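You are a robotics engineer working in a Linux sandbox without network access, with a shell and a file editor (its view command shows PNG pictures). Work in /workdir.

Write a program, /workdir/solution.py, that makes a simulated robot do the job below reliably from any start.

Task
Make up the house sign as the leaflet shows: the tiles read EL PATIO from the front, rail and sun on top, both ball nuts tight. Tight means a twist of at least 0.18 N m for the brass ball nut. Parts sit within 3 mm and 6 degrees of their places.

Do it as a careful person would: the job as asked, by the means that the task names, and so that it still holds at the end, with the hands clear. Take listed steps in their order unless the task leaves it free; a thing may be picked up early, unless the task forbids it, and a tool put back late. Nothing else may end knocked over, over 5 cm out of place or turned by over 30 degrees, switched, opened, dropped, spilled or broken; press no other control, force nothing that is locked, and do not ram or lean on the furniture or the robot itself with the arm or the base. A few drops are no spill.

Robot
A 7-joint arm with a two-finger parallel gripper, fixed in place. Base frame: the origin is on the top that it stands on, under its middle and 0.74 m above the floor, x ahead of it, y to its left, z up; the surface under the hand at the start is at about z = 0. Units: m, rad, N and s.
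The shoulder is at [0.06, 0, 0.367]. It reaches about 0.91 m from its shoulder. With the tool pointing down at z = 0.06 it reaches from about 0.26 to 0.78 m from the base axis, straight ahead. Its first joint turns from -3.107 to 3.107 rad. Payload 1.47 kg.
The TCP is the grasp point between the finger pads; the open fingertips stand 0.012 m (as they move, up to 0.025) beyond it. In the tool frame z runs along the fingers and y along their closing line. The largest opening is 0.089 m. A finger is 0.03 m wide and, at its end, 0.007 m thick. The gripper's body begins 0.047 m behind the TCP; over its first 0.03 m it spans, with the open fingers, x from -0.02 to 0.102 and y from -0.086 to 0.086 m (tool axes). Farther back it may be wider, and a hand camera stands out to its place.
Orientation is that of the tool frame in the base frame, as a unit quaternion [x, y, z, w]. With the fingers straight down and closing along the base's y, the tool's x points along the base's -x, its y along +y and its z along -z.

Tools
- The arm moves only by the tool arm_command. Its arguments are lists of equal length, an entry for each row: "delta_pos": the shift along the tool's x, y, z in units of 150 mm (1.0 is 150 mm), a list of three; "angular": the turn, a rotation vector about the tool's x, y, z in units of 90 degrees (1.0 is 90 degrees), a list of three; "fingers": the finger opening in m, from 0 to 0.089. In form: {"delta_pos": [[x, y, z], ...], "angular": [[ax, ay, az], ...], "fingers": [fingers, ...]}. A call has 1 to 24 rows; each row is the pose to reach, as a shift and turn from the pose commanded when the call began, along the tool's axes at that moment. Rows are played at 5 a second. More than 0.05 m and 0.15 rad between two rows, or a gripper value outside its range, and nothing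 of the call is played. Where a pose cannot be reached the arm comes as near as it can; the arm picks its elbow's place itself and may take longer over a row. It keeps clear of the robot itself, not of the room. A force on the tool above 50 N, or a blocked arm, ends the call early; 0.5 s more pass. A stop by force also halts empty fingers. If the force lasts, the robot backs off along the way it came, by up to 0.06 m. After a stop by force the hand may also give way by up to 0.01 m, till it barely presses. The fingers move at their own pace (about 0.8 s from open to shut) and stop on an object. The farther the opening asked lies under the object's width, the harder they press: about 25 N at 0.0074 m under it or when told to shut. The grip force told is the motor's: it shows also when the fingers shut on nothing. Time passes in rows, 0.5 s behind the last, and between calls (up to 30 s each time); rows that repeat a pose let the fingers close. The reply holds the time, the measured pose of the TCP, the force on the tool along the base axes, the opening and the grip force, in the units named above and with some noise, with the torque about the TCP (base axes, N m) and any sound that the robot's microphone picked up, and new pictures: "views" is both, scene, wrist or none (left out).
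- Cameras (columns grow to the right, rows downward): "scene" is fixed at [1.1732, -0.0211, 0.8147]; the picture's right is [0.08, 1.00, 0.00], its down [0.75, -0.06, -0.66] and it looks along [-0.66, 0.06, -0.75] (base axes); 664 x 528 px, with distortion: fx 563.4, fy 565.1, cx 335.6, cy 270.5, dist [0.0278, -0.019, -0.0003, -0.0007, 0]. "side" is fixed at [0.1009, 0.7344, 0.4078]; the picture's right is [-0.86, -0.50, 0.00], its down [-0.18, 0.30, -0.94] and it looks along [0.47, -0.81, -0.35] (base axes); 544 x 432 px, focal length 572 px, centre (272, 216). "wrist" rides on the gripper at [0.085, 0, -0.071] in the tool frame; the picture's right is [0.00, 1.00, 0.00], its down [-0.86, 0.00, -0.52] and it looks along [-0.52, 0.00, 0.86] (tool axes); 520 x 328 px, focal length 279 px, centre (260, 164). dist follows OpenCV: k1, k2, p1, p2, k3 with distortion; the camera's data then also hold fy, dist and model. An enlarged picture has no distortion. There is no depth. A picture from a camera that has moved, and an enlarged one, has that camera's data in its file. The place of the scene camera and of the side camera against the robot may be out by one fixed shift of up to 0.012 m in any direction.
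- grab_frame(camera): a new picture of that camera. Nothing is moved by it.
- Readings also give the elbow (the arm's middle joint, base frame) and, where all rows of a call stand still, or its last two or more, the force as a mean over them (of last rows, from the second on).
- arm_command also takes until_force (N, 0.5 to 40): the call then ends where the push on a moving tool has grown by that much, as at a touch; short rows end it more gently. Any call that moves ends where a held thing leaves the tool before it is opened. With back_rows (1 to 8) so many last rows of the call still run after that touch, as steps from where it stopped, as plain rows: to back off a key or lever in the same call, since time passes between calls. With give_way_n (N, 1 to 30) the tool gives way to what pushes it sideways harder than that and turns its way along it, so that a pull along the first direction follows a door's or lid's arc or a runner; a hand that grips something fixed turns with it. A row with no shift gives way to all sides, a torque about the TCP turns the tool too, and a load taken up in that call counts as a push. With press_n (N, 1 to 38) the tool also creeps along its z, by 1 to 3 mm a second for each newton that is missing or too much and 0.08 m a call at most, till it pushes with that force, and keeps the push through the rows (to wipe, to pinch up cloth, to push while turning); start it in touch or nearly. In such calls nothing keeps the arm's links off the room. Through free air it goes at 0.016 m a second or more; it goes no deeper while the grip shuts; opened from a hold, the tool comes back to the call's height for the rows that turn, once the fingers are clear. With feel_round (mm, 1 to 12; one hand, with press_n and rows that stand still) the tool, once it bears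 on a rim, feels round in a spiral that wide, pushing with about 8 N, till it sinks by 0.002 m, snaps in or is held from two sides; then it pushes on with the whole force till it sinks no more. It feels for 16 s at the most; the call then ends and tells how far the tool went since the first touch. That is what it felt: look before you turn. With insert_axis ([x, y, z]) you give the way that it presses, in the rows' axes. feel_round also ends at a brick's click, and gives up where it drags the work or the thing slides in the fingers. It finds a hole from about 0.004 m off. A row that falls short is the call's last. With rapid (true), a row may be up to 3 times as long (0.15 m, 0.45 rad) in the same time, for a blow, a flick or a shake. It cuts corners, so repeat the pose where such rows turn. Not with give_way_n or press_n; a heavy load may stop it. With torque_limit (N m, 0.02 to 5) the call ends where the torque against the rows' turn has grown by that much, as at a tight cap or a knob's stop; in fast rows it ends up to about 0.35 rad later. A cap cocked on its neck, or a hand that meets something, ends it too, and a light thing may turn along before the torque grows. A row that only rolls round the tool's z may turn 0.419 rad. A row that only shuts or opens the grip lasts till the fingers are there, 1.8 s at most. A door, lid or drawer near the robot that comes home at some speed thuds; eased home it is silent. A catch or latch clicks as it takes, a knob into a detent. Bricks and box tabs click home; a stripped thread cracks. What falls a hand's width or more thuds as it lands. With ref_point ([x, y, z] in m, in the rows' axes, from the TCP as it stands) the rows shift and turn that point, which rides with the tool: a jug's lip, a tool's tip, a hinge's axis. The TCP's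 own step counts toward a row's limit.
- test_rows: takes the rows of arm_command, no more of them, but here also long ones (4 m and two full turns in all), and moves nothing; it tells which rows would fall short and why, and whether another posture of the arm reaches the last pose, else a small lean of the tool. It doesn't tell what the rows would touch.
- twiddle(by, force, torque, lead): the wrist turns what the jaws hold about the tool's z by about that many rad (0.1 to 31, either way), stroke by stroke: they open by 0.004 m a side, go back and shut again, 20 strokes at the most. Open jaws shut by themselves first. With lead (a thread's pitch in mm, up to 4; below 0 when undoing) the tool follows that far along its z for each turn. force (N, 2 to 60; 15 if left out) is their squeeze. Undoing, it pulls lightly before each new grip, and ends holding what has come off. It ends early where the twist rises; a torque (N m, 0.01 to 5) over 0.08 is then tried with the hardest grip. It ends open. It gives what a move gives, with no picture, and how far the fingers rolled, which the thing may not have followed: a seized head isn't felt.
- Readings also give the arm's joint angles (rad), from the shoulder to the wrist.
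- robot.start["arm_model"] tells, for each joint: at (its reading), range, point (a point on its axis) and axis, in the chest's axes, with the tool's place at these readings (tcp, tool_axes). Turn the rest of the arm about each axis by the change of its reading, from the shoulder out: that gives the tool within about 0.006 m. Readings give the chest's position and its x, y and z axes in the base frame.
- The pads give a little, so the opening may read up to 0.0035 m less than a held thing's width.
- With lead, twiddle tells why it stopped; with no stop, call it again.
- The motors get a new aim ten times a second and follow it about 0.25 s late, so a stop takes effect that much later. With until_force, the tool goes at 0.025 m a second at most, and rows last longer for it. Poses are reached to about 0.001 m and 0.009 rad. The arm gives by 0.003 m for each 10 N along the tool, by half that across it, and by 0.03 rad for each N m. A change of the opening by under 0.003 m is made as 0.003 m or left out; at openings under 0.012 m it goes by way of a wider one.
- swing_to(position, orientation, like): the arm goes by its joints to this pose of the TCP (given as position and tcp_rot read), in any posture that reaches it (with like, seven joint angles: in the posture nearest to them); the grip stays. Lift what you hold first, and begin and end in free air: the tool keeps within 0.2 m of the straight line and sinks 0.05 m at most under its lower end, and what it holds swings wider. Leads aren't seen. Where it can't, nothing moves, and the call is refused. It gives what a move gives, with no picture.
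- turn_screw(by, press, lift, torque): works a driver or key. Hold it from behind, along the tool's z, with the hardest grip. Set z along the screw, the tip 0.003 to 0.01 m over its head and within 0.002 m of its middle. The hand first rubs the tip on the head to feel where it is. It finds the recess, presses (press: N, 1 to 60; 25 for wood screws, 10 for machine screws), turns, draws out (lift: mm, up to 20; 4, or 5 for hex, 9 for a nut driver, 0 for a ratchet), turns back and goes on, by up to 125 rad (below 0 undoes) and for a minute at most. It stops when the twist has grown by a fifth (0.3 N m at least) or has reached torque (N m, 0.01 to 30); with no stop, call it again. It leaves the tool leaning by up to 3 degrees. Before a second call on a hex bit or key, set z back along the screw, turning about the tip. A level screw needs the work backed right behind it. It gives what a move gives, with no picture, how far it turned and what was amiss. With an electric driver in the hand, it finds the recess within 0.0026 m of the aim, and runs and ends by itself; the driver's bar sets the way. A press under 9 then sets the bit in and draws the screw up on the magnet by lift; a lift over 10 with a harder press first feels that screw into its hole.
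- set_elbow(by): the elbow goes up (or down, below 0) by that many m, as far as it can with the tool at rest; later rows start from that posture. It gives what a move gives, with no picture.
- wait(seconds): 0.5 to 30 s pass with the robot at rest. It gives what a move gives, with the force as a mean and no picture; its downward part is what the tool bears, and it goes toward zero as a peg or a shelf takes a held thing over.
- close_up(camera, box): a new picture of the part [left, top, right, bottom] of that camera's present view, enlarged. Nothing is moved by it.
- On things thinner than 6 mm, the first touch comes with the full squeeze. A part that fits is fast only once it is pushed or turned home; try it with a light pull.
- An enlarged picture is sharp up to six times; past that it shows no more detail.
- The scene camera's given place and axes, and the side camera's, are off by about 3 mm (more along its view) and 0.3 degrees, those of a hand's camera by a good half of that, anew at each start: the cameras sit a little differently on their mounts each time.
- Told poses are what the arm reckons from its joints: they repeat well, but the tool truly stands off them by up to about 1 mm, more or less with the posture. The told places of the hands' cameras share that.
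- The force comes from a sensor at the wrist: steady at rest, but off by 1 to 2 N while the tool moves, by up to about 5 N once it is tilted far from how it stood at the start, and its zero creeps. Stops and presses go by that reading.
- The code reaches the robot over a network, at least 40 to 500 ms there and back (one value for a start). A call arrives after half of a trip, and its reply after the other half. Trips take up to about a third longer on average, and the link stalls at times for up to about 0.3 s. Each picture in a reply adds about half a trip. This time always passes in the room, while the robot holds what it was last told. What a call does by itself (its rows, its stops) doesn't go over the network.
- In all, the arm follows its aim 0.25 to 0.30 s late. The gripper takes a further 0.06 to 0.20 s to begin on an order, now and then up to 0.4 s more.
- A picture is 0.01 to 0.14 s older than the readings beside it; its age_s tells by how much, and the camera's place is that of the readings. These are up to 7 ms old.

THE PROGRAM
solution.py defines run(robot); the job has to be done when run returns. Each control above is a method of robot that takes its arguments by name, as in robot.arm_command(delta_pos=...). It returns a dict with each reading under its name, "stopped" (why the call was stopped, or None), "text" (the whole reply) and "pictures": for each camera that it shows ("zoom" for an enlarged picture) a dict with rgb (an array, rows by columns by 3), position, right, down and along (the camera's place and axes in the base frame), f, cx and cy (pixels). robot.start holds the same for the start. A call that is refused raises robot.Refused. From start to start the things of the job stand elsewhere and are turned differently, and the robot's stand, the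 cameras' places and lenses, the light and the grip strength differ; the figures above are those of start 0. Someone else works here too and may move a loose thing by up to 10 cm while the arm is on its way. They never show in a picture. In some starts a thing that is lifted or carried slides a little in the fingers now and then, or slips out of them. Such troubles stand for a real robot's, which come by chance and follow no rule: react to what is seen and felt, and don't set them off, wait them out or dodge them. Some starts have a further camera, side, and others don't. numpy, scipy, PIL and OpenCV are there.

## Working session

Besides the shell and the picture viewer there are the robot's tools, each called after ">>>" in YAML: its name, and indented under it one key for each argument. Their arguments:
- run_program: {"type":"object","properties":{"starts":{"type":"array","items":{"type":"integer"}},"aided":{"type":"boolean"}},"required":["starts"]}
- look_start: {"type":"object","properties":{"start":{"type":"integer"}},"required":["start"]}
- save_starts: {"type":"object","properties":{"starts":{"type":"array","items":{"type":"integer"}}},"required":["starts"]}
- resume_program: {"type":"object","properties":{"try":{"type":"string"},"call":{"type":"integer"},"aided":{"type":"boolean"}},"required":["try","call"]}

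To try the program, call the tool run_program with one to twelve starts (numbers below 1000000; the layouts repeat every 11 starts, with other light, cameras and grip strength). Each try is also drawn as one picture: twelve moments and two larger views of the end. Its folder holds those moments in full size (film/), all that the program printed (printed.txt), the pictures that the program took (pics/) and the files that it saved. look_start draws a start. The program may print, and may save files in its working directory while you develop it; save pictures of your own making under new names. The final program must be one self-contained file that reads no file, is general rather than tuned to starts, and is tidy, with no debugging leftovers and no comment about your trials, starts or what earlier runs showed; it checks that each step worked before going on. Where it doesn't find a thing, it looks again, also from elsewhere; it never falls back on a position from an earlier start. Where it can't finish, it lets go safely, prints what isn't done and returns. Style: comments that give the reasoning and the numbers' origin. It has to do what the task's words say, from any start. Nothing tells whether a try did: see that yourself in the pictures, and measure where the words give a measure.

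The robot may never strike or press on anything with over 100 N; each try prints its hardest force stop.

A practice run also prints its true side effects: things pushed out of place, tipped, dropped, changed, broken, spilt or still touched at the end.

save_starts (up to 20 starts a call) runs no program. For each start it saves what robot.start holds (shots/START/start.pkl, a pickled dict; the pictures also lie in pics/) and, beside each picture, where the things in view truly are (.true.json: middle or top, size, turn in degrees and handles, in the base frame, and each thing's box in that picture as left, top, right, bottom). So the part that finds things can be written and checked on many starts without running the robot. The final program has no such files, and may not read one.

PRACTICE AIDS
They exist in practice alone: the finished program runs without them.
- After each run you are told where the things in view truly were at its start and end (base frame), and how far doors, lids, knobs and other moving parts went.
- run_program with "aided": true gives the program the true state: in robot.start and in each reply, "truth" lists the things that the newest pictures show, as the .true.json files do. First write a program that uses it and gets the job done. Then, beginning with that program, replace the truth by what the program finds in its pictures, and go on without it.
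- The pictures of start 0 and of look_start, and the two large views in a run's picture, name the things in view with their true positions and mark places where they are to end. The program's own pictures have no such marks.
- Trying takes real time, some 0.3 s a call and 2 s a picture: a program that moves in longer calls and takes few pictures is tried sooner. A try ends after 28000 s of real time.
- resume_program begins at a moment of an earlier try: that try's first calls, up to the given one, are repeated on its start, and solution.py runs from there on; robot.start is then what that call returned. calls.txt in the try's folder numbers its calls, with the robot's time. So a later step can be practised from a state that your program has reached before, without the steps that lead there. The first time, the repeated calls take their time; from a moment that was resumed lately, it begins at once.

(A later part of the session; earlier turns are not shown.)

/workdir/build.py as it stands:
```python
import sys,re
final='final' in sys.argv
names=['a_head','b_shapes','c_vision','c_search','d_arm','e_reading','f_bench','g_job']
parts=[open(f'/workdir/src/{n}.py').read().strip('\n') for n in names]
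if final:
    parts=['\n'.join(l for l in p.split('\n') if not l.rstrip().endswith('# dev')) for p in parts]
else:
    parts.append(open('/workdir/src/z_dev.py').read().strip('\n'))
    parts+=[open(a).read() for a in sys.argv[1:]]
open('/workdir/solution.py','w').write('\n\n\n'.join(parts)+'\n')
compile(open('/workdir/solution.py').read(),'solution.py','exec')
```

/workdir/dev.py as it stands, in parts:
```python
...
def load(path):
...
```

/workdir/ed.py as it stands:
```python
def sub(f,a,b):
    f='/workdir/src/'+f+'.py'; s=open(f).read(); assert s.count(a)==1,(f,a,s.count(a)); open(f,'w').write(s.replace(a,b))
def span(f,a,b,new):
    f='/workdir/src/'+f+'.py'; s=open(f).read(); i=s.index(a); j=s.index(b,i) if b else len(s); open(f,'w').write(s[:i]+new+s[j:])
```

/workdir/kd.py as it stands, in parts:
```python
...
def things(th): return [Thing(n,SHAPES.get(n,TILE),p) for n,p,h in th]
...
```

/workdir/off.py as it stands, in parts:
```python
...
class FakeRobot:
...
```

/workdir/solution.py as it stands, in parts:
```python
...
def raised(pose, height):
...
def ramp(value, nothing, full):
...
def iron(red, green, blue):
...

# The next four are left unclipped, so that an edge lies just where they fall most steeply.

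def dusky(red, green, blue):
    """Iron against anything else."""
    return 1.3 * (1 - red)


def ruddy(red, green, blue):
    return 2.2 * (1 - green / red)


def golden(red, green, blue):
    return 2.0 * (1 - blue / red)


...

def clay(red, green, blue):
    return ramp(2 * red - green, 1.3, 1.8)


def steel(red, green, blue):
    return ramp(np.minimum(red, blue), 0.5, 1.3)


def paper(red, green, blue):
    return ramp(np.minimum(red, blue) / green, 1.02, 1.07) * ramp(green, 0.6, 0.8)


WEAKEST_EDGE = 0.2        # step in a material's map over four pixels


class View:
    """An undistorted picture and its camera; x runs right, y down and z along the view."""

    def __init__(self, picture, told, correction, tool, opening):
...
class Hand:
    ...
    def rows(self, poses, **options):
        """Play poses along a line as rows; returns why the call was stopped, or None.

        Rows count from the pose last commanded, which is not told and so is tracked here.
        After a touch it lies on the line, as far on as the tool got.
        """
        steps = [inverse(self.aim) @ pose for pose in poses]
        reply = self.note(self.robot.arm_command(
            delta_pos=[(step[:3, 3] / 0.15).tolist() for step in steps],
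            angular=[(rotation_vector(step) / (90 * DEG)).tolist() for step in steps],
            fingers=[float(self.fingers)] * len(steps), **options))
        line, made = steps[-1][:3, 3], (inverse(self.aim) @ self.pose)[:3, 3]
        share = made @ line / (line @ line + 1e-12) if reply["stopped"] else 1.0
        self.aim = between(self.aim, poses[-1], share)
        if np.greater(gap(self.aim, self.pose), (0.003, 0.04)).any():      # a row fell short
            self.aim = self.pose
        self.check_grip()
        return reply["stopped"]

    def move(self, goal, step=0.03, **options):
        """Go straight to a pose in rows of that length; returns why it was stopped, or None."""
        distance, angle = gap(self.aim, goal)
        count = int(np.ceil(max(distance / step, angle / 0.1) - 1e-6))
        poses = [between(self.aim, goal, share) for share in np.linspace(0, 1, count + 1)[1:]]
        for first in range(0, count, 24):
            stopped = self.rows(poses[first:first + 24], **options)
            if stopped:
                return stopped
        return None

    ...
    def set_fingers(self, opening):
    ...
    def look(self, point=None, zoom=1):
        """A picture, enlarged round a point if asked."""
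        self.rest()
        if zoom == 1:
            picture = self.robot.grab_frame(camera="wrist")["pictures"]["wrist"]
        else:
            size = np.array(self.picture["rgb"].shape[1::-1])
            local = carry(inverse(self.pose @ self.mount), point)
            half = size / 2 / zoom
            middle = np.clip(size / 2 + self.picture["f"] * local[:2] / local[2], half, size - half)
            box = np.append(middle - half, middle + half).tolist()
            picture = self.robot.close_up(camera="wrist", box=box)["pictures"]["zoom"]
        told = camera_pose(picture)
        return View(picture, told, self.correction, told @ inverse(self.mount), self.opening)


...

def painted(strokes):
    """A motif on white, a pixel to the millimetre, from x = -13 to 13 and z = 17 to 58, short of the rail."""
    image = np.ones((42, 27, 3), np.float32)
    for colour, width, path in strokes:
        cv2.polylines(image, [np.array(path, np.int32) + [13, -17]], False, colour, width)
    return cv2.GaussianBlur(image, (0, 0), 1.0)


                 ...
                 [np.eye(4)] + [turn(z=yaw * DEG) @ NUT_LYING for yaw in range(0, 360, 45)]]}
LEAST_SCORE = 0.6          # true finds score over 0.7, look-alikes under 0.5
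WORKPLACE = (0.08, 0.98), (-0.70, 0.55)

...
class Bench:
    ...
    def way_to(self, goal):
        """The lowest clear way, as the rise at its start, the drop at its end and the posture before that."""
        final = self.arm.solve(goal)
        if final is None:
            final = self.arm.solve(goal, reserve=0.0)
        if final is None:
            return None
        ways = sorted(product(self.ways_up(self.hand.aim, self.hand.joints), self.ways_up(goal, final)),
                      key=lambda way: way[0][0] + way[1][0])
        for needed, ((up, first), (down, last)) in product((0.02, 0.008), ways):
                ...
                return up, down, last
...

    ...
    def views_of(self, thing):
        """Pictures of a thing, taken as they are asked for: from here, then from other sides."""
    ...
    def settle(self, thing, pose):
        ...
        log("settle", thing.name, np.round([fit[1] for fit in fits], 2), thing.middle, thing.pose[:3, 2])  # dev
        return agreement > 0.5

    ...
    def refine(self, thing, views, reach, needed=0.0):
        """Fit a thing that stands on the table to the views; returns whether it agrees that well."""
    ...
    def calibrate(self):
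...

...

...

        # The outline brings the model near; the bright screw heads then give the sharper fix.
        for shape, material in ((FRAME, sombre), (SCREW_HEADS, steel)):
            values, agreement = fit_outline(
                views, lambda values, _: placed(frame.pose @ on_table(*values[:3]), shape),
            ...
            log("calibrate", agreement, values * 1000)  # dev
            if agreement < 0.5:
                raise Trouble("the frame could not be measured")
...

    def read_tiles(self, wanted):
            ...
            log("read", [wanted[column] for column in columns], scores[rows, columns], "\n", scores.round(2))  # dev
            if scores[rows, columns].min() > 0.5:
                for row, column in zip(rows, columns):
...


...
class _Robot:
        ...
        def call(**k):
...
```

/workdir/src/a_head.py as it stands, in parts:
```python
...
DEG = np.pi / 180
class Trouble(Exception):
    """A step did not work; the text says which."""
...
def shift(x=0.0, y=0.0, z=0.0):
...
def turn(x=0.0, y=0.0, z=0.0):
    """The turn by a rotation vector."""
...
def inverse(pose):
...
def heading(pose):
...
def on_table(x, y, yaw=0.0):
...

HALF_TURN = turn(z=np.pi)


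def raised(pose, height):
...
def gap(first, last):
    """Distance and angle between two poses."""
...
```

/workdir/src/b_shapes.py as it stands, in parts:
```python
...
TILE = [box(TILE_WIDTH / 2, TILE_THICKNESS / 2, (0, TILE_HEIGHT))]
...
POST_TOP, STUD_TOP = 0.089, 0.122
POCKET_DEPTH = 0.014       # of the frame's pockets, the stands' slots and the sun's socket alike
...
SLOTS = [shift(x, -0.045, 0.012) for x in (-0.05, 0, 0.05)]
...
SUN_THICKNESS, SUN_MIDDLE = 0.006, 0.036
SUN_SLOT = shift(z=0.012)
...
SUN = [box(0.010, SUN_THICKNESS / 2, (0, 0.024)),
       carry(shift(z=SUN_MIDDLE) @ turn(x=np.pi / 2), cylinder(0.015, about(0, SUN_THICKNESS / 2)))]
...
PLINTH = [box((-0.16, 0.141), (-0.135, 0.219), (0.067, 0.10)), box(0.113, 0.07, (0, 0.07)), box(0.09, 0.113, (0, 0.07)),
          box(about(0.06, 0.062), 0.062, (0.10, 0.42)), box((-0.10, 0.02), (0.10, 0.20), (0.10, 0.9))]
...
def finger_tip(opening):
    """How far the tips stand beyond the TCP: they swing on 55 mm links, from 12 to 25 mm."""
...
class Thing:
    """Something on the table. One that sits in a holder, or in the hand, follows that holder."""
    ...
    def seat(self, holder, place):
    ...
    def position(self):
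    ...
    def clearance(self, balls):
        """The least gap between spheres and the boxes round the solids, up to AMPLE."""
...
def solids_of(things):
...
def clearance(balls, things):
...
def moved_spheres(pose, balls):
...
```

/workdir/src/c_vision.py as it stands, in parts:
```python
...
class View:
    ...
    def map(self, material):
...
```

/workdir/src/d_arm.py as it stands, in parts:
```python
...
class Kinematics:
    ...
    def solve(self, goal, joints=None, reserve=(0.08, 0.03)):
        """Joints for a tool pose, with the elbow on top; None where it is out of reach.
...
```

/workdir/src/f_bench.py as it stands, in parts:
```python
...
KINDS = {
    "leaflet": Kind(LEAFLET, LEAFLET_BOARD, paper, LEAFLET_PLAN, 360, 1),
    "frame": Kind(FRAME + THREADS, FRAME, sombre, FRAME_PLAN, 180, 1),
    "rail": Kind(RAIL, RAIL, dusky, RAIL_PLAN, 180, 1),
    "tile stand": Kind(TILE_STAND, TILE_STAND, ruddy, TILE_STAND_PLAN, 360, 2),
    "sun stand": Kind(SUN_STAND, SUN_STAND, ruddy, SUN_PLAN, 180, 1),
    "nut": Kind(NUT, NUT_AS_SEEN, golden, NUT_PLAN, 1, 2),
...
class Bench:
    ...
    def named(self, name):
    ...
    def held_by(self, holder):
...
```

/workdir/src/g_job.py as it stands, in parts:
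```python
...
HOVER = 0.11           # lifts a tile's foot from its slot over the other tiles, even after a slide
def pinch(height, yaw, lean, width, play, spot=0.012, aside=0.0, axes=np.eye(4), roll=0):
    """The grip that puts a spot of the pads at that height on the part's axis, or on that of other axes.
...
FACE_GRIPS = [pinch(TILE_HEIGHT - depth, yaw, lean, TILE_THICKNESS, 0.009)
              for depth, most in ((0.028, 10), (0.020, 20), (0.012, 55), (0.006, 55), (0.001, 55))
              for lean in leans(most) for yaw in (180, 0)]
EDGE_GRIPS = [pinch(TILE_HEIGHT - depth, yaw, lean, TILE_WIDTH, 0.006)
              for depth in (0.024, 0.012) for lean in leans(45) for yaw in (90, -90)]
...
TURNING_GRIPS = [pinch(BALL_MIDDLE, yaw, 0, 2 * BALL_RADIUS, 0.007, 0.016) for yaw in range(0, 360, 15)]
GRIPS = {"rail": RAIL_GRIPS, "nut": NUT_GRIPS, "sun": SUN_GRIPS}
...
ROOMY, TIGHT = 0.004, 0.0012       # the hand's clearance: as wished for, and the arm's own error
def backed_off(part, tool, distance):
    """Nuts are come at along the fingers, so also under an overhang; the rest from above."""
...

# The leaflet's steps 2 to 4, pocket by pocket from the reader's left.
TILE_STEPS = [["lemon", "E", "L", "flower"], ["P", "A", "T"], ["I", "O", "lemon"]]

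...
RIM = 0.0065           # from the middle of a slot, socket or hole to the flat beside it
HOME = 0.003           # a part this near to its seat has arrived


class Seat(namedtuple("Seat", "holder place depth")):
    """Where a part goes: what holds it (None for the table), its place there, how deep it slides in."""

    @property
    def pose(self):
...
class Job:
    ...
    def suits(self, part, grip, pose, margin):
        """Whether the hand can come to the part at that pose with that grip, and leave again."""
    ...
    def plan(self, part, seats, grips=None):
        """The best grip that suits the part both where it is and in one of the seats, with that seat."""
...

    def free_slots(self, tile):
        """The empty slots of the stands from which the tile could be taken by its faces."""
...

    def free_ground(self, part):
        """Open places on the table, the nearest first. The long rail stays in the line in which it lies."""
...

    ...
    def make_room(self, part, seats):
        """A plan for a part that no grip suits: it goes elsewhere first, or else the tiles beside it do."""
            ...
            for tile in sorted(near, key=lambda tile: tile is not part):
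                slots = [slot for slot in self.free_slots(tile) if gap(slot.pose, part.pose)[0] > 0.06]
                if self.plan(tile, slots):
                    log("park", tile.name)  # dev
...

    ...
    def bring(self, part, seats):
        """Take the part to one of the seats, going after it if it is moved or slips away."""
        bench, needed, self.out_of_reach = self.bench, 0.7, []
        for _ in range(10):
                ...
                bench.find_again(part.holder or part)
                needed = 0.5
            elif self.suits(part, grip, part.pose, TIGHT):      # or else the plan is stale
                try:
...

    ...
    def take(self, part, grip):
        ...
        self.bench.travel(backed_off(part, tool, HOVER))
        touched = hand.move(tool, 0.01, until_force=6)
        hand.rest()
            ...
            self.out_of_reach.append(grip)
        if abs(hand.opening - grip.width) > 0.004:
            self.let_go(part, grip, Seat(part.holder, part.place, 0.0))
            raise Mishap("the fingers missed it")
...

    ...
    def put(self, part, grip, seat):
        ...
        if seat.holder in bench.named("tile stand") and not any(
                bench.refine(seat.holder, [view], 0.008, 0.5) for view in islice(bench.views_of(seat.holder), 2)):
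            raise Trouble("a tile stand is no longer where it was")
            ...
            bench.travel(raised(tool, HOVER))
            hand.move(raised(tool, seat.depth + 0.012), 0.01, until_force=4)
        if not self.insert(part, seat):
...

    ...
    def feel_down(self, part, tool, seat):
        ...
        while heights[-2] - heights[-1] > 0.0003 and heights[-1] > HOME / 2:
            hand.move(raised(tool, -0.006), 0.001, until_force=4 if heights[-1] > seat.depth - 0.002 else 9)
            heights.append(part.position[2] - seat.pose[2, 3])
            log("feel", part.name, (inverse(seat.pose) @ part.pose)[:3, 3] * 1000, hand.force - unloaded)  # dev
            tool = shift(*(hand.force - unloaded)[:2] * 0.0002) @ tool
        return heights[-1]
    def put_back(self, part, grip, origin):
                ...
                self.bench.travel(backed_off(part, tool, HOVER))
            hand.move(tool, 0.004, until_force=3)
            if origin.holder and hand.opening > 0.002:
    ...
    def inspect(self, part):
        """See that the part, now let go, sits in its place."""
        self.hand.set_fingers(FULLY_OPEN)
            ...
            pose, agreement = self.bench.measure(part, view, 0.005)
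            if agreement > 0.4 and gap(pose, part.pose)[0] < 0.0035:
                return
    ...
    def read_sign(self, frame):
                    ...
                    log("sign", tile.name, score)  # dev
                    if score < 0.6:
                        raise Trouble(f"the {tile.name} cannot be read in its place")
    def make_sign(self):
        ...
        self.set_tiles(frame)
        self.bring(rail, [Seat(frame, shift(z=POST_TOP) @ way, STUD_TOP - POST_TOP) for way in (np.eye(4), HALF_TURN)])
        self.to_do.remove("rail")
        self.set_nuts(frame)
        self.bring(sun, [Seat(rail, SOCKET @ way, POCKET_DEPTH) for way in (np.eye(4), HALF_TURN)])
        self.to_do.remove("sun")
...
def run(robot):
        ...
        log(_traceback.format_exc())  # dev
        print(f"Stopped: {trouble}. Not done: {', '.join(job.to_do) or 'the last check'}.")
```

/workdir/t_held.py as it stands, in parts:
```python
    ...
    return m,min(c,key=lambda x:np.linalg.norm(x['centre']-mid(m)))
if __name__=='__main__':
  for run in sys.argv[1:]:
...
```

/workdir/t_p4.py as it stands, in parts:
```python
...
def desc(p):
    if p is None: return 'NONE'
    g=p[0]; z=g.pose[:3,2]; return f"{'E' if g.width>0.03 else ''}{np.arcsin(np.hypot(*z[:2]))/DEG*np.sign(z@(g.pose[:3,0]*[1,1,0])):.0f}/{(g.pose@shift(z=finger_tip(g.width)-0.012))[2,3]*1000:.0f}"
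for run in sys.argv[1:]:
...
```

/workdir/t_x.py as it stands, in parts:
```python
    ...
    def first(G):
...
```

```bash
cd /workdir && cat > t_mix.py <<'E'
from off import *
import time,sys,pickle
L=pickle.load(open('rel.pkl','rb'))
A=np.array([[v for n,v in row] for row in L]); names=[n for n,v in L[0]]
def desc(p):
    if p is None: return 'NONE'
    g=p[0]; z=g.pose[:3,2]; return f"{'E' if g.width>0.03 else ''}{np.arcsin(np.hypot(*z[:2]))/DEG*np.sign(z@(g.pose[:3,0]*[1,1,0])):.0f}/{(g.pose@shift(z=finger_tip(g.width)-0.012))[2,3]*1000:.0f}"
def layout(seed):
    rng=np.random.default_rng(seed)
    while True:
        f=A[rng.integers(11),0]; F=on_table(f[0],f[1],f[2]*DEG)
        T=[Thing('plinth',PLINTH,np.eye(4)),Thing('frame',KINDS['frame'].shape,F)]; ok=True
        for k in range(1,8):
            for _ in range(30):
                v=rng.uniform(A[:,k].min(0),A[:,k].max(0)); n=names[k]
                if k in(3,4): v[2]=rng.uniform(-35,35)
                t=Thing(n,KINDS[n].shape,F@on_table(v[0],v[1],v[2]*DEG))
                if clearance(moved_spheres(t.pose,t.spheres),T)>0.012: break
            else: ok=False; break
            T.append(t)
            if n=='tile stand': T+=[Thing('tile',TILE,s,t) for s in SLOTS]
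            if n=='sun stand': T.append(Thing('sun',SUN,SUN_SLOT,t))
        if not ok: continue
        r=[np.hypot(*t.position[:2]) for t in T if t.name in('tile','nut','sun')]
        if max(r)<0.87 and min(r)>0.155: return T
def play(seed):
    job=Job(FakeRobot(0)); b=job.bench; b.things=layout(seed); tiles=b.named('tile')
    st=b.named('tile stand'); far=max(st,key=lambda s:s.position[0]); near=min(st,key=lambda s:s.position[0])
    for S,N in ((far,['L','A','O','lemon','I']),(near,['P','lemon','E','T','flower'])):
        for s,n in zip(SLOTS,N): min(tiles,key=lambda t:gap(t.pose,S.pose@s)[0]).name=n+' tile'
    out=[]; t0=time.time()
    b.first_solids=solids_of(b.things[1:])
    def bring(part,seats):
        for _ in range(3):
            p=job.plan(part,seats) or job.make_room(part,seats)
            if p is None: job.failed=(part,seats); raise Trouble(f'FAIL {part.name} at {part.position[:2]} h{heading(part.pose)/DEG:.0f}')
            out.append(part.name.replace(' tile','')+('>free' if p[1].holder is None else '>park' if p[1].holder.name=='tile stand' else '')+' '+desc(p)); part.seat(p[1].holder,p[1].place)
            if p[1].holder: return
    job.bring=bring; job.tighten=lambda nut:out.append("turn "+desc(job.plan(nut,[Seat(nut.holder,nut.place,0.0)],TURNING_GRIPS))); b.survey=b.calibrate=lambda:None; b.read_tiles=lambda w:None; job.read_sign=lambda f:None
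    try: job.make_sign()
    except Trouble as e: out.append(str(e))
    return job,out,time.time()-t0
if __name__=='__main__':
    for seed in range(int(sys.argv[1]),int(sys.argv[2])):
        job,out,t=play(seed)
        print(seed,round(t),', '.join(o for o in out if any(k in o for k in('FAIL','NONE','>',' E'))),flush=True)
E
export OMP_NUM_THREADS=1 OPENBLAS_NUM_THREADS=1; (timeout 550 python3 t_mix.py 0 50 > mix1.txt &  timeout 550 python3 t_mix.py 50 100 > mix2.txt; wait); cat mix1.txt mix2.txt | awk 'NF>2'; cat mix1.txt mix2.txt | wc -l
```

```text
2 89 FAIL flower tile at [0.1438 0.1056] h121
11 46 nut>free 13/34
15 7 FAIL sun at [ 0.2417 -0.0028] h154
17 50 T>park 20/55, FAIL flower tile at [0.1672 0.0997] h150
18 41 A>park 35/63, L E30/51
20 10 FAIL sun at [ 0.2169 -0.0337] h142
27 105 lemon>park 15/55, lemon>park 15/55, lemon>park 15/55, lemon>park 15/55, FAIL lemon tile at [ 0.6866 -0.4341] h162
53 41 nut>free -16/34
54 63 T>park -45/74, FAIL flower tile at [0.1601 0.1037] h115
71 66 FAIL flower tile at [0.1652 0.1339] h103
76
```

```bash
cd /workdir && cat > t_mix2.py <<'E'
from t_mix import *
import collections
for seed in map(int,sys.argv[1:]):
    job,out,t=play(seed); part,seats=job.failed; b=job.bench
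    print(seed,out[-1],'frame',b.named('frame')[0].position[:2],'leaflet',b.named('leaflet')[0].position[:2],heading(b.named('leaflet')[0].pose)/DEG)
    G=GRIPS.get(part.name,FACE_GRIPS+EDGE_GRIPS)
    if part.name=='sun':
        for g in G:
            print('  ',desc((g,)),[why(job,part,backed_off(part,part.pose@g.pose,d),g.opening) for d in (0,0.04,HOVER)],[job.suits(part,g,s.pose,TIGHT) for s in seats])
    else:
        print('  pick',[desc((g,)) for g in G if job.suits(part,g,part.pose,TIGHT)][:20])
        print('  seat',[desc((g,)) for g in G if job.suits(part,g,seats[0].pose,TIGHT)][:40])
        print([(t.name,np.round((inverse(part.holder.pose)@t.pose)[:2,3],3)) for t in b.held_by(part.holder)])
E
export OMP_NUM_THREADS=1 OPENBLAS_NUM_THREADS=1; python3 t_mix2.py 15 20 > o1.txt & python3 t_mix2.py 27 > o2.txt; wait; cat o1.txt o2.txt
```

```text
15 FAIL sun at [ 0.2417 -0.0028] h154 frame [ 0.5167 -0.0213] leaflet [ 0.3557 -0.2559] 129.65044879122448
   0/32 ['reach', 'reach', 'reach'] [True, True]
   0/32 ['reach', 'reach', 'reach'] [True, True]
   0/38 ['reach', 'reach', 'reach'] [True, True]
   0/38 ['reach', 'reach', 'reach'] [True, True]
   10/32 ['reach', 'reach', 'reach'] [True, True]
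   10/32 ['reach', 'plinth 2.6', 'plinth 3.7'] [True, True]
   10/38 ['reach', 'reach', 'reach'] [True, True]
   10/38 ['reach', 'plinth 0.4', 'plinth 5.4'] [True, True]
   20/32 ['reach', 'reach', 'reach'] [True, True]
   20/32 ['reach', 'reach', 'leaflet 25.0'] [True, True]
   20/38 ['reach', 'reach', 'reach'] [True, True]
   20/38 ['reach', 'reach', 'leaflet 28.3'] [True, True]
   -10/32 ['leaflet -5.2', 'plinth 2.6', 'plinth 3.7'] [True, True]
   -10/32 ['reach', 'reach', 'reach'] [True, True]
   -10/38 ['leaflet -5.2', 'plinth 0.3', 'plinth 5.4'] [True, True]
   -10/38 ['reach', 'reach', 'reach'] [True, True]
   30/32 ['reach', 'reach', 'reach'] [False, False]
   30/32 ['reach', 'reach', 'reach'] [False, False]
   30/38 ['reach', 'reach', 'reach'] [True, True]
   30/38 ['reach', 'reach', 'reach'] [True, True]
   40/32 ['reach', 'reach', 'reach'] [False, False]
   40/32 ['reach', 'reach', 'reach'] [False, False]
   40/38 ['reach', 'reach', 'reach'] [True, True]
   40/38 ['reach', 'reach', 'reach'] [True, True]
   -20/32 ['leaflet -8.0', 'leaflet 1.7', 'leaflet 25.0'] [True, True]
   -20/32 ['plinth -22.7', 'reach', 'reach'] [True, True]
   -20/38 ['leaflet -7.6', 'leaflet 1.7', 'leaflet 28.3'] [True, True]
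   -20/38 ['plinth -22.0', 'reach', 'reach'] [True, True]
   -30/32 ['leaflet -12.5', 'leaflet -2.4', 'leaflet 25.1'] [False, False]
   -30/32 ['reach', 'reach', 'reach'] [False, False]
   -30/38 ['leaflet -11.3', 'leaflet -1.9', 'leaflet 27.3'] [True, True]
   -30/38 ['reach', 'reach', 'reach'] [True, True]
   -40/32 ['leaflet -13.1', 'leaflet -3.4', 'leaflet 26.1'] [False, False]
   -40/32 ['reach', 'reach', 'reach'] [False, False]
   -40/38 ['leaflet -13.1', 'leaflet -2.3', 'leaflet 26.9'] [True, True]
   -40/38 ['reach', 'reach', 'reach'] [True, True]
20 FAIL sun at [ 0.2169 -0.0337] h142 frame [ 0.4814 -0.0568] leaflet [ 0.327  -0.2834] 125.74211015098318
   0/32 ['reach', 'reach', 'reach'] [True, True]
   0/32 ['reach', 'reach', 'reach'] [True, True]
   0/38 ['reach', 'reach', 'reach'] [True, True]
   0/38 ['reach', 'reach', 'reach'] [True, True]
   10/32 ['reach', 'reach', 'reach'] [True, True]
   10/32 ['reach', 'reach', 'reach'] [True, True]
   10/38 ['reach', 'reach', 'reach'] [True, True]
   10/38 ['reach', 'reach', 'reach'] [True, True]
   20/32 ['reach', 'reach', 'reach'] [True, True]
   20/32 ['reach', 'reach', 'leaflet 13.4'] [True, True]
   20/38 ['reach', 'reach', 'reach'] [True, True]
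   20/38 ['reach', 'reach', 'leaflet 13.4'] [True, True]
   -10/32 ['leaflet -6.1', 'reach', 'reach'] [True, True]
   -10/32 ['reach', 'reach', 'reach'] [True, True]
   -10/38 ['reach', 'reach', 'reach'] [True, True]
   -10/38 ['reach', 'reach', 'reach'] [True, True]
   30/32 ['reach', 'reach', 'reach'] [False, False]
   30/32 ['reach', 'reach', 'reach'] [False, False]
   30/38 ['reach', 'reach', 'reach'] [True, True]
   30/38 ['reach', 'reach', 'reach'] [True, True]
   40/32 ['reach', 'reach', 'reach'] [False, False]
   40/32 ['reach', 'reach', 'reach'] [False, False]
   40/38 ['reach', 'reach', 'reach'] [True, True]
   40/38 ['reach', 'reach', 'reach'] [True, True]
   -20/32 ['leaflet -15.3', 'leaflet -5.9', 'leaflet 13.4'] [True, True]
   -20/32 ['plinth -35.4', 'reach', 'reach'] [True, True]
   -20/38 ['leaflet -15.3', 'leaflet -5.9', 'leaflet 13.4'] [True, True]
   -20/38 ['plinth -35.4', 'reach', 'reach'] [True, True]
   -30/32 ['leaflet -20.5', 'leaflet -12.8', 'leaflet 7.1'] [False, False]
   -30/32 ['reach', 'reach', 'reach'] [False, False]
   -30/38 ['leaflet -20.3', 'leaflet -12.0', 'leaflet 12.4'] [True, True]
   -30/38 ['reach', 'reach', 'reach'] [True, True]
   -40/32 ['leaflet -27.3', 'leaflet -14.5', 'leaflet 0.7'] [False, False]
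   -40/32 ['reach', 'reach', 'reach'] [False, False]
   -40/38 ['leaflet -27.3', 'leaflet -13.6', 'leaflet 6.3'] [True, True]
   -40/38 ['reach', 'reach', 'reach'] [True, True]
27 FAIL lemon tile at [ 0.6866 -0.4341] h162 frame [ 0.4449 -0.1632] leaflet [ 0.2626 -0.3846] 127.49913298516815
  pick ['15/55', '20/55', '-15/55', '-20/55', '15/63', '20/63', '25/63', '30/63', '35/63', '40/63', '-15/63', '45/63', '50/63', '55/63', '-20/63', '-25/63', '-30/63', '-35/63', '-40/63', '-45/63']
  seat ['0/47', '0/47', '5/47', '5/47', '10/47', '-5/47', '-5/47', '-10/47', '0/55', '0/55', '5/55', '5/55', '10/55', '10/55', '-5/55', '-5/55', '15/55', '20/55', '-10/55', '-10/55', '-15/55', '-20/55', '0/63', '0/63', '5/63', '5/63', '10/63', '10/63', '-5/63', '-5/63', '15/63', '20/63', '25/63', '-10/63', '-10/63', '30/63', '35/63', '40/63', '-15/63', '-20/63']
[('O tile', array([ 0.05 , -0.045])), ('lemon tile', array([-0.025,  0.045]))]
```

```bash
cd /workdir && cat > e6.py <<'E'
from ed import *
span('g_job','    def free_slots(self, tile):','    def free_ground','''    def free_slots(self, tile, grips):
        """The empty slots of the stands from which one of those grips could take the tile."""
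        slots = [Seat(stand, slot @ way, POCKET_DEPTH)
                 for stand in self.bench.named("tile stand") for slot in SLOTS for way in EITHER_WAY
                 if all(gap(other.place, slot)[0] > 0.01 for other in self.bench.held_by(stand))]
        return [slot for slot in slots if any(self.suits(tile, grip, slot.pose, ROOMY) for grip in grips)]

''')
sub('g_job','''                slots = [slot for slot in self.free_slots(tile) if gap(slot.pose, part.pose)[0] > 0.06]
''','''                onward = [grip for grip in FACE_GRIPS[:50]
                          if tile is not part or self.suits(part, grip, seats[0].pose, TIGHT)]
                slots = [slot for slot in self.free_slots(tile, onward) if gap(slot.pose, part.pose)[0] > 0.06]
''')
sub('g_job','STUD_TOP - POST_TOP) for way in (np.eye(4), HALF_TURN)]','STUD_TOP - POST_TOP) for way in EITHER_WAY]')
sub('g_job','POCKET_DEPTH) for way in (np.eye(4), HALF_TURN)]','POCKET_DEPTH) for way in EITHER_WAY]')
sub('a_head','HALF_TURN = turn(z=np.pi)\n','HALF_TURN = turn(z=np.pi)\nEITHER_WAY = np.eye(4), HALF_TURN\n')
E
python3 e6.py; export OMP_NUM_THREADS=1 OPENBLAS_NUM_THREADS=1; (python3 t_mix.py 27 28; python3 t_mix.py 18 19; python3 t_p4.py 024_start70 024_start71) & (timeout 500 python3 t_mix.py 100 140 | awk 'NF>2') ; wait
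```

```text
27 48 lemon>park 15/55
18 34 A>park 35/63, L E30/51
start70 38 lemon 0/47, A>park 35/63, L E30/51, E 0/47, flower 20/55, P 0/47, A 0/47, T 20/63, I 0/47, O 20/55, lemon 0/47, rail 0/16, nut 0/19, turn 0/25, nut -30/26, turn 0/25, sun 0/32
start71 36 lemon 0/47, A>park 50/69, L E30/51, E 0/47, flower 5/47, P 5/47, A 0/47, T 0/47, I 0/69, O 25/63, lemon 5/47, rail 0/16, nut 0/19, turn 0/25, nut -10/19, turn 0/25, sun 0/32
106 43 nut>free 46/32
108 122 nut>free -32/33
112 49 nut>free 32/33
115 29 A>park 30/63, L E25/51
116 30 flower>park -30/63
120 29 A>park 35/63, L E40/51
```

```bash
cd /workdir && cat > t_sun.py <<'E'
from t_mix import *
for seed in (15,20):
    job,out,t=play(seed); part,seats=job.failed; arm=job.hand.arm
    for lean in range(0,41,5):
      for h in (0.038,0.046):
        r=[]
        for yaw,s in ((0,1),(180,-1)):
            g=pinch(h,yaw,s*lean,SUN_THICKNESS,0.009); tool=part.pose@g.pose
            j=arm.solve(tool); 
            lo,hi=arm.lowest.copy(),arm.highest.copy(); arm.lowest[6]-=1; arm.highest[6]+=1; j2=arm.solve(tool); arm.lowest,arm.highest=lo,hi
            r+=[why(job,part,tool,g.opening),None if j2 is None else j2.round(2),job.suits(part,g,part.pose,TIGHT)]
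        print(seed,lean,h,*r)
E
python3 t_sun.py | cut -c1-200
```

```text
15 0 0.038 reach None False reach None False
15 0 0.046 reach None False reach None False
15 5 0.038 reach [ 0.17  0.03  0.    3.11  0.67  0.08 -3.19] False leaflet -0.8 [ 0.17  0.03  0.    3.11  0.67  0.08 -0.05] False
15 5 0.046 reach None False reach None False
15 10 0.038 reach [ 0.03  0.03  0.    3.07  0.4   0.21 -3.06] False leaflet -5.2 [0.03 0.03 0.   3.07 0.4  0.21 0.08] False
15 10 0.046 reach [-0.   -0.03  0.    3.08  0.3   0.25 -3.  ] False leaflet -1.2 [-0.   -0.03  0.    3.08  0.3   0.25  0.15] False
15 15 0.038 reach [-0.04  0.06  0.    3.    0.32  0.33 -3.05] False leaflet -5.8 [-0.04  0.06  0.    3.    0.32  0.33  0.09] False
15 15 0.046 reach [-0.05  0.01  0.    3.01  0.28  0.37 -3.02] False leaflet -4.5 [-0.05  0.01  0.    3.01  0.28  0.37  0.12] False
15 20 0.038 reach [-0.08  0.11  0.    2.93  0.29  0.44 -3.06] False leaflet -7.6 [-0.08  0.11  0.    2.93  0.29  0.44  0.08] False
15 20 0.046 reach [-0.09  0.06  0.    2.94  0.26  0.48 -3.04] False leaflet -4.0 [-0.09  0.06  0.    2.94  0.26  0.48  0.1 ] False
15 25 0.038 reach [-0.12  0.16  0.    2.86  0.26  0.55 -3.07] False leaflet -6.8 [-0.12  0.16  0.    2.86  0.26  0.55  0.08] False
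15 25 0.046 reach [-0.12  0.12  0.    2.86  0.25  0.59 -3.05] False leaflet -4.5 [-0.12  0.12  0.    2.86  0.25  0.59  0.09] False
15 30 0.038 reach [-0.15  0.22  0.    2.78  0.24  0.66 -3.07] False leaflet -11.3 [-0.15  0.22  0.    2.78  0.24  0.66  0.07] False
15 30 0.046 reach [-0.15  0.19  0.    2.79  0.23  0.69 -3.06] False leaflet -9.3 [-0.15  0.19  0.    2.79  0.23  0.69  0.08] False
15 35 0.038 reach [-0.17  0.29  0.    2.7   0.23  0.76 -3.08] False leaflet -12.8 [-0.17  0.29  0.    2.7   0.23  0.76  0.06] False
15 35 0.046 reach [-0.17  0.25  0.    2.71  0.22  0.78 -3.07] False leaflet -12.6 [-0.17  0.25  0.    2.71  0.22  0.78  0.07] False
15 40 0.038 reach [-0.19  0.36  0.    2.62  0.22  0.85 -3.09] False leaflet -13.1 [-0.19  0.36  0.    2.62  0.22  0.85  0.05] False
15 40 0.046 reach [-0.19  0.33  0.    2.63  0.21  0.88 -3.08] False leaflet -13.1 [-0.19  0.33  0.    2.63  0.21  0.88  0.06] False
20 0 0.038 reach None False reach None False
20 0 0.046 reach None False reach None False
20 5 0.038 reach None False reach None False
20 5 0.046 reach None False reach None False
20 10 0.038 reach None False reach None False
20 10 0.046 reach None False reach None False
20 15 0.038 reach [-0.22  0.02  0.    3.07  0.38  0.3  -3.08] False leaflet -8.8 [-0.22  0.02  0.    3.07  0.38  0.3   0.07] False
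20 15 0.046 reach [-0.25 -0.04  0.    3.08  0.31  0.35 -3.03] False leaflet -7.2 [-0.25 -0.04  0.    3.08  0.31  0.35  0.11] False
20 20 0.038 reach [-0.28  0.07  0.    3.    0.32  0.42 -3.07] False leaflet -15.3 [-0.28  0.07  0.    3.    0.32  0.42  0.07] False
20 20 0.046 reach [-0.29  0.02  0.    3.01  0.28  0.46 -3.05] False leaflet -13.8 [-0.29  0.02  0.    3.01  0.28  0.46  0.09] False
20 25 0.038 reach [-0.33  0.12  0.    2.93  0.29  0.52 -3.08] False leaflet -16.7 [-0.33  0.12  0.    2.93  0.29  0.52  0.06] False
20 25 0.046 reach [-0.33  0.08  0.    2.93  0.26  0.56 -3.06] False leaflet -16.7 [-0.33  0.08  0.    2.93  0.26  0.56  0.08] False
20 30 0.038 reach [-0.36  0.19  0.    2.85  0.26  0.62 -3.09] False leaflet -20.3 [-0.36  0.19  0.    2.85  0.26  0.62  0.05] False
20 30 0.046 reach [-0.36  0.15  0.    2.86  0.25  0.66 -3.07] False leaflet -16.9 [-0.36  0.15  0.    2.86  0.25  0.66  0.07] False
20 35 0.038 reach [-0.38  0.25  0.    2.77  0.24  0.72 -3.09] False leaflet -24.7 [-0.38  0.25  0.    2.77  0.24  0.72  0.05] False
20 35 0.046 reach [-0.39  0.22  0.    2.78  0.23  0.75 -3.08] False leaflet -19.2 [-0.39  0.22  0.    2.78  0.23  0.75  0.06] False
20 40 0.038 reach [-0.41  0.32  0.    2.7   0.23  0.82 -3.1 ] False leaflet -27.3 [-0.41  0.32  0.    2.7   0.23  0.82  0.04] False
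20 40 0.046 reach [-0.41  0.29  0.    2.7   0.22  0.84 -3.09] False leaflet -22.0 [-0.41  0.29  0.    2.7   0.22  0.84  0.05] False
```

```bash
cd /workdir && cat > e7.py <<'E'
from ed import *
import re
# arm
sub('d_arm','''        Rows count from the pose last commanded, which is not told and so is tracked here.
        After a touch it lies on the line, as far on as the tool got.
''','''        Rows are in units of 0.15 m and 90 degrees from the pose last commanded, which is not told
        and so is tracked here. After a touch it lies on the line, as far on as the tool got.
''')
sub('d_arm','''(0.003, 0.04)).any():      # a row fell short''','''(0.003, 0.04)).any():      # more than the arm gives: a row fell short''')
sub('d_arm','''        """Go straight to a pose in rows of that length; returns why it was stopped, or None."""
''','''        """Go straight to a pose in rows of that length; returns why it was stopped, or None.

        The rows keep well within the robot's limits of 0.05 m and 0.15 rad, 24 to a call.
        """
''')
sub('d_arm','''        """A picture, enlarged round a point if asked."""
''','''        """A picture, enlarged round a point if asked. Pictures lag the readings, so the arm rests first."""
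''')
# vision
sub('c_vision','# The next four are left unclipped, so that an edge lies just where they fall most steeply.\n\n','')
sub('c_vision','''def clay(red, green, blue):
    return ramp(2 * red - green, 1.3, 1.8)


def steel(red, green, blue):
    return ramp(np.minimum(red, blue), 0.5, 1.3)


def paper(red, green, blue):
    return ramp(np.minimum(red, blue) / green, 1.02, 1.07) * ramp(green, 0.6, 0.8)


''','')
sub('c_vision','''def dusky(red''','''def clay(red, green, blue):
    return ramp(2 * red - green, 1.3, 1.8)


def steel(red, green, blue):
    return ramp(np.minimum(red, blue), 0.5, 1.3)


def paper(red, green, blue):
    return ramp(np.minimum(red, blue) / green, 1.02, 1.07) * ramp(green, 0.6, 0.8)


# The maps for close fitting are left unclipped, so that an edge lies just where they fall most steeply.

def dusky(red''')
sub('c_vision','''def ruddy(red, green, blue):
''','''def ruddy(red, green, blue):
    """Wood against the table."""
''')
sub('c_vision','''def golden(red, green, blue):
''','''def golden(red, green, blue):
    """Brass against the table or iron."""
''')
sub('c_vision','''WEAKEST_EDGE = 0.2        # step in a material's map over four pixels
''','''WEAKEST_EDGE = 0.2        # step in a material's map over four pixels

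# Shares of an outline that lie on edges. Chance alone puts about a third of it there, and
# glints and shadows take up to a quarter from a true fit.
GOOD_FIT, FAIR_FIT, FAINT_FIT = 0.7, 0.5, 0.4
''')
# bench
sub('f_bench','LEAST_SCORE = 0.6          # true finds score over 0.7, look-alikes under 0.5\nWORKPLACE = (0.08, 0.98), (-0.70, 0.55)',
 'LEAST_SCORE = 0.6          # a look-alike matches half of a plan at most\nWORKPLACE = (0.08, 0.98), (-0.70, 0.55)      # x and y ranges of the table within the arm\'s reach')
sub('f_bench','return agreement > 0.5','return agreement > FAIR_FIT')
sub('f_bench','if agreement < 0.5:','if agreement < FAIR_FIT:')
sub('f_bench','''        """The lowest clear way, as the rise at its start, the drop at its end and the posture before that."""
''','''        """The lowest clear way, as the rise at its start, the drop at its end and the posture before that.

        A swing strays from its line by a few mm, so it gets 20 mm of room if there is that much, else 8.
        """
''')
sub('f_bench','''        # The outline brings the model near; the bright screw heads then give the sharper fix.
''','''        # The outline brings the model near; the bright screw heads then give the sharper fix.
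        # The camera's leeway is its stated error, about 2 mm and 0.2 degrees.
''')
sub('f_bench','if scores[rows, columns].min() > 0.5:','if scores[rows, columns].min() > LEGIBLE_IN_STAND:')
sub('e_reading','''

def painted(strokes):''','''# The least correlation with its motif; in a stand, a tile's face is partly hidden by the row before it.
LEGIBLE, LEGIBLE_IN_STAND = 0.6, 0.5


def painted(strokes):''')
# job
sub('g_job','if score < 0.6:','if score < LEGIBLE:')
sub('g_job','self.bench, 0.7, []','self.bench, GOOD_FIT, []')
sub('g_job','needed = 0.5\n','needed = FAIR_FIT      # it has just been seen from two sides\n')
sub('g_job','''                bench.refine(seat.holder, [view], 0.008, 0.5) for view in islice(bench.views_of(seat.holder), 2)):''',
 '''                bench.refine(seat.holder, [view], 0.008, FAIR_FIT) for view in islice(bench.views_of(seat.holder), 2)):''')
sub('g_job','if agreement > 0.4 and gap(pose, part.pose)[0] < 0.0035:','if agreement > FAINT_FIT and gap(pose, part.pose)[0] < 0.0035:')
sub('g_job','''        """See that the part, now let go, sits in its place."""''','''        """See that the part, now let go, sits in its place: within the 3 mm asked for, and a pixel."""''')
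sub('g_job','''HOME = 0.003           # a part this near to its seat has arrived
''','''HOME = 0.003           # a part this near to its seat has arrived

# Forces in N that end a move. In motion the reading is off by up to 2 N, so a touch takes twice
# that. An empty hand may bear a little more, and a push has to overcome the rubbing in a slot.
TOUCH, BUMP, PUSH = 4, 6, 9
YIELD = 0.0002         # m for each N of side force: a little more than the arm gives by itself
''')
f='/workdir/src/g_job.py'; s=open(f).read()
s=s.replace('until_force=4 if heights[-1] > seat.depth - 0.002 else 9','until_force=TOUCH if heights[-1] > seat.depth - 0.002 else PUSH')
s=s.replace('until_force=4','until_force=TOUCH').replace('until_force=3','until_force=TOUCH').replace('until_force=6','until_force=BUMP').replace('[:2] * 0.0002','[:2] * YIELD')
open(f,'w').write(s)
sub('g_job','''        if abs(hand.opening - grip.width) > 0.004:
''','''        if abs(hand.opening - grip.width) > 0.004:      # the pads give by up to 3.5 mm
''')
sub('g_job','''    # The leaflet's steps
''','''    def give_up(self):
        """A part that could not even be put back is lowered until it touches, and let go there."""
        hand = self.hand
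        if self.bench.held_by(hand):
            hand.gripped = None
            hand.move(raised(hand.aim, -hand.aim[2, 3]), 0.004, until_force=TOUCH)
            hand.set_fingers(hand.opening + 0.012)
            hand.move(raised(hand.aim, HOVER))

    # The leaflet's steps
''')
sub('g_job','''        print(f"Stopped: {trouble}''','''        with suppress(robot.Refused):
            job.give_up()
        print(f"Stopped: {trouble}''')
E
python3 e7.py && python3 build.py final && awk 'length>120{print FILENAME": "FNR": "length}' solution.py; grep -n 'log(\|keep(\|# dev\|_traceback' solution.py; python3 - <<'E'
import ast,collections
t=ast.parse(open('/workdir/solution.py').read())
loads=collections.Counter(n.id for n in ast.walk(t) if isinstance(n,ast.Name) and isinstance(n.ctx,ast.Load))
attrs=collections.Counter(n.attr for n in ast.walk(t) if isinstance(n,ast.Attribute) and isinstance(n.ctx,ast.Load))
for n in t.body:
    names=[]
    if isinstance(n,(ast.FunctionDef,ast.ClassDef)): names=[n.name]
    if isinstance(n,ast.Assign): names=[x.id for tg in n.targets for x in ast.walk(tg) if isinstance(x,ast.Name)]
    if isinstance(n,(ast.Import,ast.ImportFrom)): names=[a.asname or a.name for a in n.names]
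    for x in names:
        if not loads[x]: print('unused',x)
    if isinstance(n,ast.ClassDef):
        for m in n.body:
            if isinstance(m,ast.FunctionDef) and not attrs[m.name] and m.name!='__init__': print('unused method',m.name)
for n in ast.walk(t):
    if isinstance(n,ast.Attribute) and isinstance(n.ctx,ast.Store) and not attrs[n.attr]: print('unused attr',n.attr)
    if isinstance(n,ast.FunctionDef):
        st={x.id for x in ast.walk(n) if isinstance(x,ast.Name) and isinstance(x.ctx,ast.Store)}|{a.arg for a in n.args.args}
        ld={x.id for x in ast.walk(n) if isinstance(x,ast.Name) and isinstance(x.ctx,ast.Load)}
        u=st-ld-{'_','self','red','green','blue'}
        if u: print('unused local',n.name,u)
E
wc -l solution.py
```

```text
296:    greenness = np.log(coarse[:, 1] / np.maximum(coarse[:, 0], 0.9 * coarse[:, 2]))
unused run
1597 solution.py
```

```bash
cd /workdir && cat > e8.py <<'E'
from ed import *
sub('f_bench','A swing strays from its line by a few mm, so it gets 20 mm of room if there is that much, else 8.','A swing is too fast to stop at a touch, so it gets 20 mm of room if there is that much, else 8.')
E
python3 e8.py && cat > x_giveup.py <<'E'
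def _fail(self, *a): raise Trouble("TEST")
Job.put = _fail
Job.put_back = _fail
E
python3 build.py x_giveup.py && mkdir -p bak/src_025 && cp src/*.py bak/src_025/
```

```text
(no output)
```

>>> run_program:
  starts: [1]
  aided: true

```text
start 1: the program ran to its end; ended at 113 s after 61 calls; force stops 0; side effects: none; picture: runs/026_start1/film.png
truly, at the start (base frame, m): lemon tile middle [0.675, -0.263, 0.05], turned 132.0 degrees; letter e tile middle [0.215, 0.362, 0.05], turned 167.0 degrees; letter l tile middle [0.759, -0.221, 0.05], turned 132.0 degrees; flower tile middle [0.219, 0.268, 0.05], turned 167.0 degrees; letter p tile middle [0.312, 0.339, 0.05], turned 167.0 degrees; letter a tile middle [0.725, -0.184, 0.05], turned 132.0 degrees; letter t tile middle [0.267, 0.257, 0.05], turned 167.0 degrees; letter i tile middle [0.641, -0.226, 0.05], turned 132.0 degrees; letter o tile middle [0.691, -0.147, 0.05], turned 132.0 degrees; lemon tile middle [0.264, 0.35, 0.05], turned 167.0 degrees; top rail middle [0.611, 0.118, 0.016], turned 139.0 degrees; sun crest middle [0.372, -0.031, 0.044], turned 121.0 degrees; brass ball nut middle [0.595, -0.258, 0.022], turned 147.0 degrees; brass ball nut middle [0.184, 0.087, 0.022], turned 130.0 degrees; house sign leaflet middle [0.352, -0.287, 0.133], turned 126.0 degrees; crest stand middle [0.372, -0.031, 0.013], turned 121.0 degrees
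truly, at the end (base frame, m): lemon tile middle [0.675, -0.263, 0.05], turned 132.0 degrees; letter e tile middle [0.215, 0.361, 0.05], turned 167.0 degrees; letter l tile middle [0.759, -0.221, 0.05], turned 132.0 degrees; flower tile middle [0.219, 0.268, 0.05], turned 167.0 degrees; letter p tile middle [0.312, 0.338, 0.05], turned 167.0 degrees; letter a tile middle [0.725, -0.184, 0.05], turned 132.0 degrees; letter t tile middle [0.267, 0.257, 0.05], turned 167.0 degrees; letter i tile middle [0.641, -0.226, 0.05], turned 132.0 degrees; letter o tile middle [0.691, -0.147, 0.05], turned 132.0 degrees; lemon tile middle [0.264, 0.35, 0.05], turned 166.0 degrees; top rail middle [0.611, 0.118, 0.016], turned 139.0 degrees; sun crest middle [0.372, -0.031, 0.044], turned 121.0 degrees; brass ball nut middle [0.595, -0.258, 0.022], turned 147.0 degrees; brass ball nut middle [0.184, 0.087, 0.022], turned 130.0 degrees; tile stand middle [0.253, 0.306, 0.013], turned 167.0 degrees; scrap tray middle [-0.021, 0.53, 0.014], turned 135.0 degrees
Stopped: TEST. Not done: lemon tile, E tile, L tile, flower tile, P tile, A tile, T tile, I tile, O tile, lemon tile, rail, nut, nut, sun.
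real 68 cpu 13 calls 61
```

```bash
cd /workdir; ls pics | head -50; python3 build.py final && sed -n '/^# The job/,$p' solution.py | head -60
```

```text
m1.png
m2.png
# The job
# --------------------------------------------------------------------------------------

# The leaflet's steps 2 to 4, pocket by pocket from the reader's left.
TILE_STEPS = [["lemon", "E", "L", "flower"], ["P", "A", "T"], ["I", "O", "lemon"]]

NUT_LEAD_IN = 0.008        # so far a nut drops over its stud before the thread takes
THREAD_TURNS = 6           # of 1 mm each; a nut that stops before half of them is jammed
# In N m, with a margin over the 0.18 asked for; less of one if the pads slip on the ball.
TORQUES = [0.25] * 5 + [0.22] * 2 + [0.2] * 2

# Offsets in mm along and across the pads, tried in turn when a part meets the rim; the
# chamfers catch about 2 mm. They reach farthest along the pads, where a part can swing.
OFFSETS = [(0, 0), (3, 0), (-3, 0), (0, 2), (0, -2), (6, 0), (-6, 0), (3, 2), (-3, -2), (3, -2), (-3, 2),
           (9, 0), (-9, 0)]
RIM = 0.0065           # from the middle of a slot, socket or hole to the flat beside it
HOME = 0.003           # a part this near to its seat has arrived

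# Forces in N that end a move. In motion the reading is off by up to 2 N, so a touch takes twice
# that. An empty hand may bear a little more, and a push has to overcome the rubbing in a slot.
TOUCH, BUMP, PUSH = 4, 6, 9
YIELD = 0.0002         # m for each N of side force: a little more than the arm gives by itself


class Seat(namedtuple("Seat", "holder place depth")):
    """Where a part goes: what holds it (None for the table), its place there, how deep it slides in."""

    @property
    def pose(self):
        return self.holder.pose @ self.place if self.holder else self.place


class Job:
    def __init__(self, robot):
        self.hand = Hand(robot)
        self.bench = Bench(self.hand)
        self.to_do = [motif + " tile" for motif in chain(*TILE_STEPS)] + ["rail", "nut", "nut", "sun"]
        self.out_of_reach = []         # grips on the present part that the arm fell short of

    # Planning

    def suits(self, part, grip, pose, margin):
        """Whether the hand can come to the part at that pose with that grip, and leave again."""
        joints = None
        for distance, opening, needed in [(0, grip.width, 0.001)] + [
                (distance, grip.opening, margin) for distance in (0, 0.015, 0.04, HOVER)]:
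            tool = backed_off(part, pose @ grip.pose, distance)
            joints = self.hand.arm.solve(tool, joints)
            if joints is None or self.bench.room(tool, joints, opening, part) < needed:
                return False
        return self.hand.arm.solve(tool) is not None       # also when coming from afar

    def plan(self, part, seats, grips=None):
        """The best grip that suits the part both where it is and in one of the seats, with that seat."""
        grips = [grip for grip in grips or GRIPS.get(part.name, FACE_GRIPS + EDGE_GRIPS)
                 if all(grip is not other for other in self.out_of_reach)]
        for margin, grip in product((ROOMY, TIGHT) if part.upright else (TIGHT,), grips):
            if self.suits(part, grip, part.pose, margin):
                for seat in seats:
                    above = raised(seat.pose @ grip.pose, HOVER)
```

```bash
cd /workdir && ls runs/002_start0/pics runs/003_start3/pics | grep -v json | tr '\n' ' '
```

```text
runs/002_start0/pics: 000_scene.png 000_side.png 000_wrist.png 001_zoom.png 002_zoom.png 003_zoom.png 004_zoom.png 005_zoom.png 006_zoom.png 007_zoom.png 008_zoom.png 009_zoom.png 010_zoom.png 011_zoom.png 012_zoom.png  runs/003_start3/pics: 000_scene.png 000_side.png 000_wrist.png # notes (dev only)
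```

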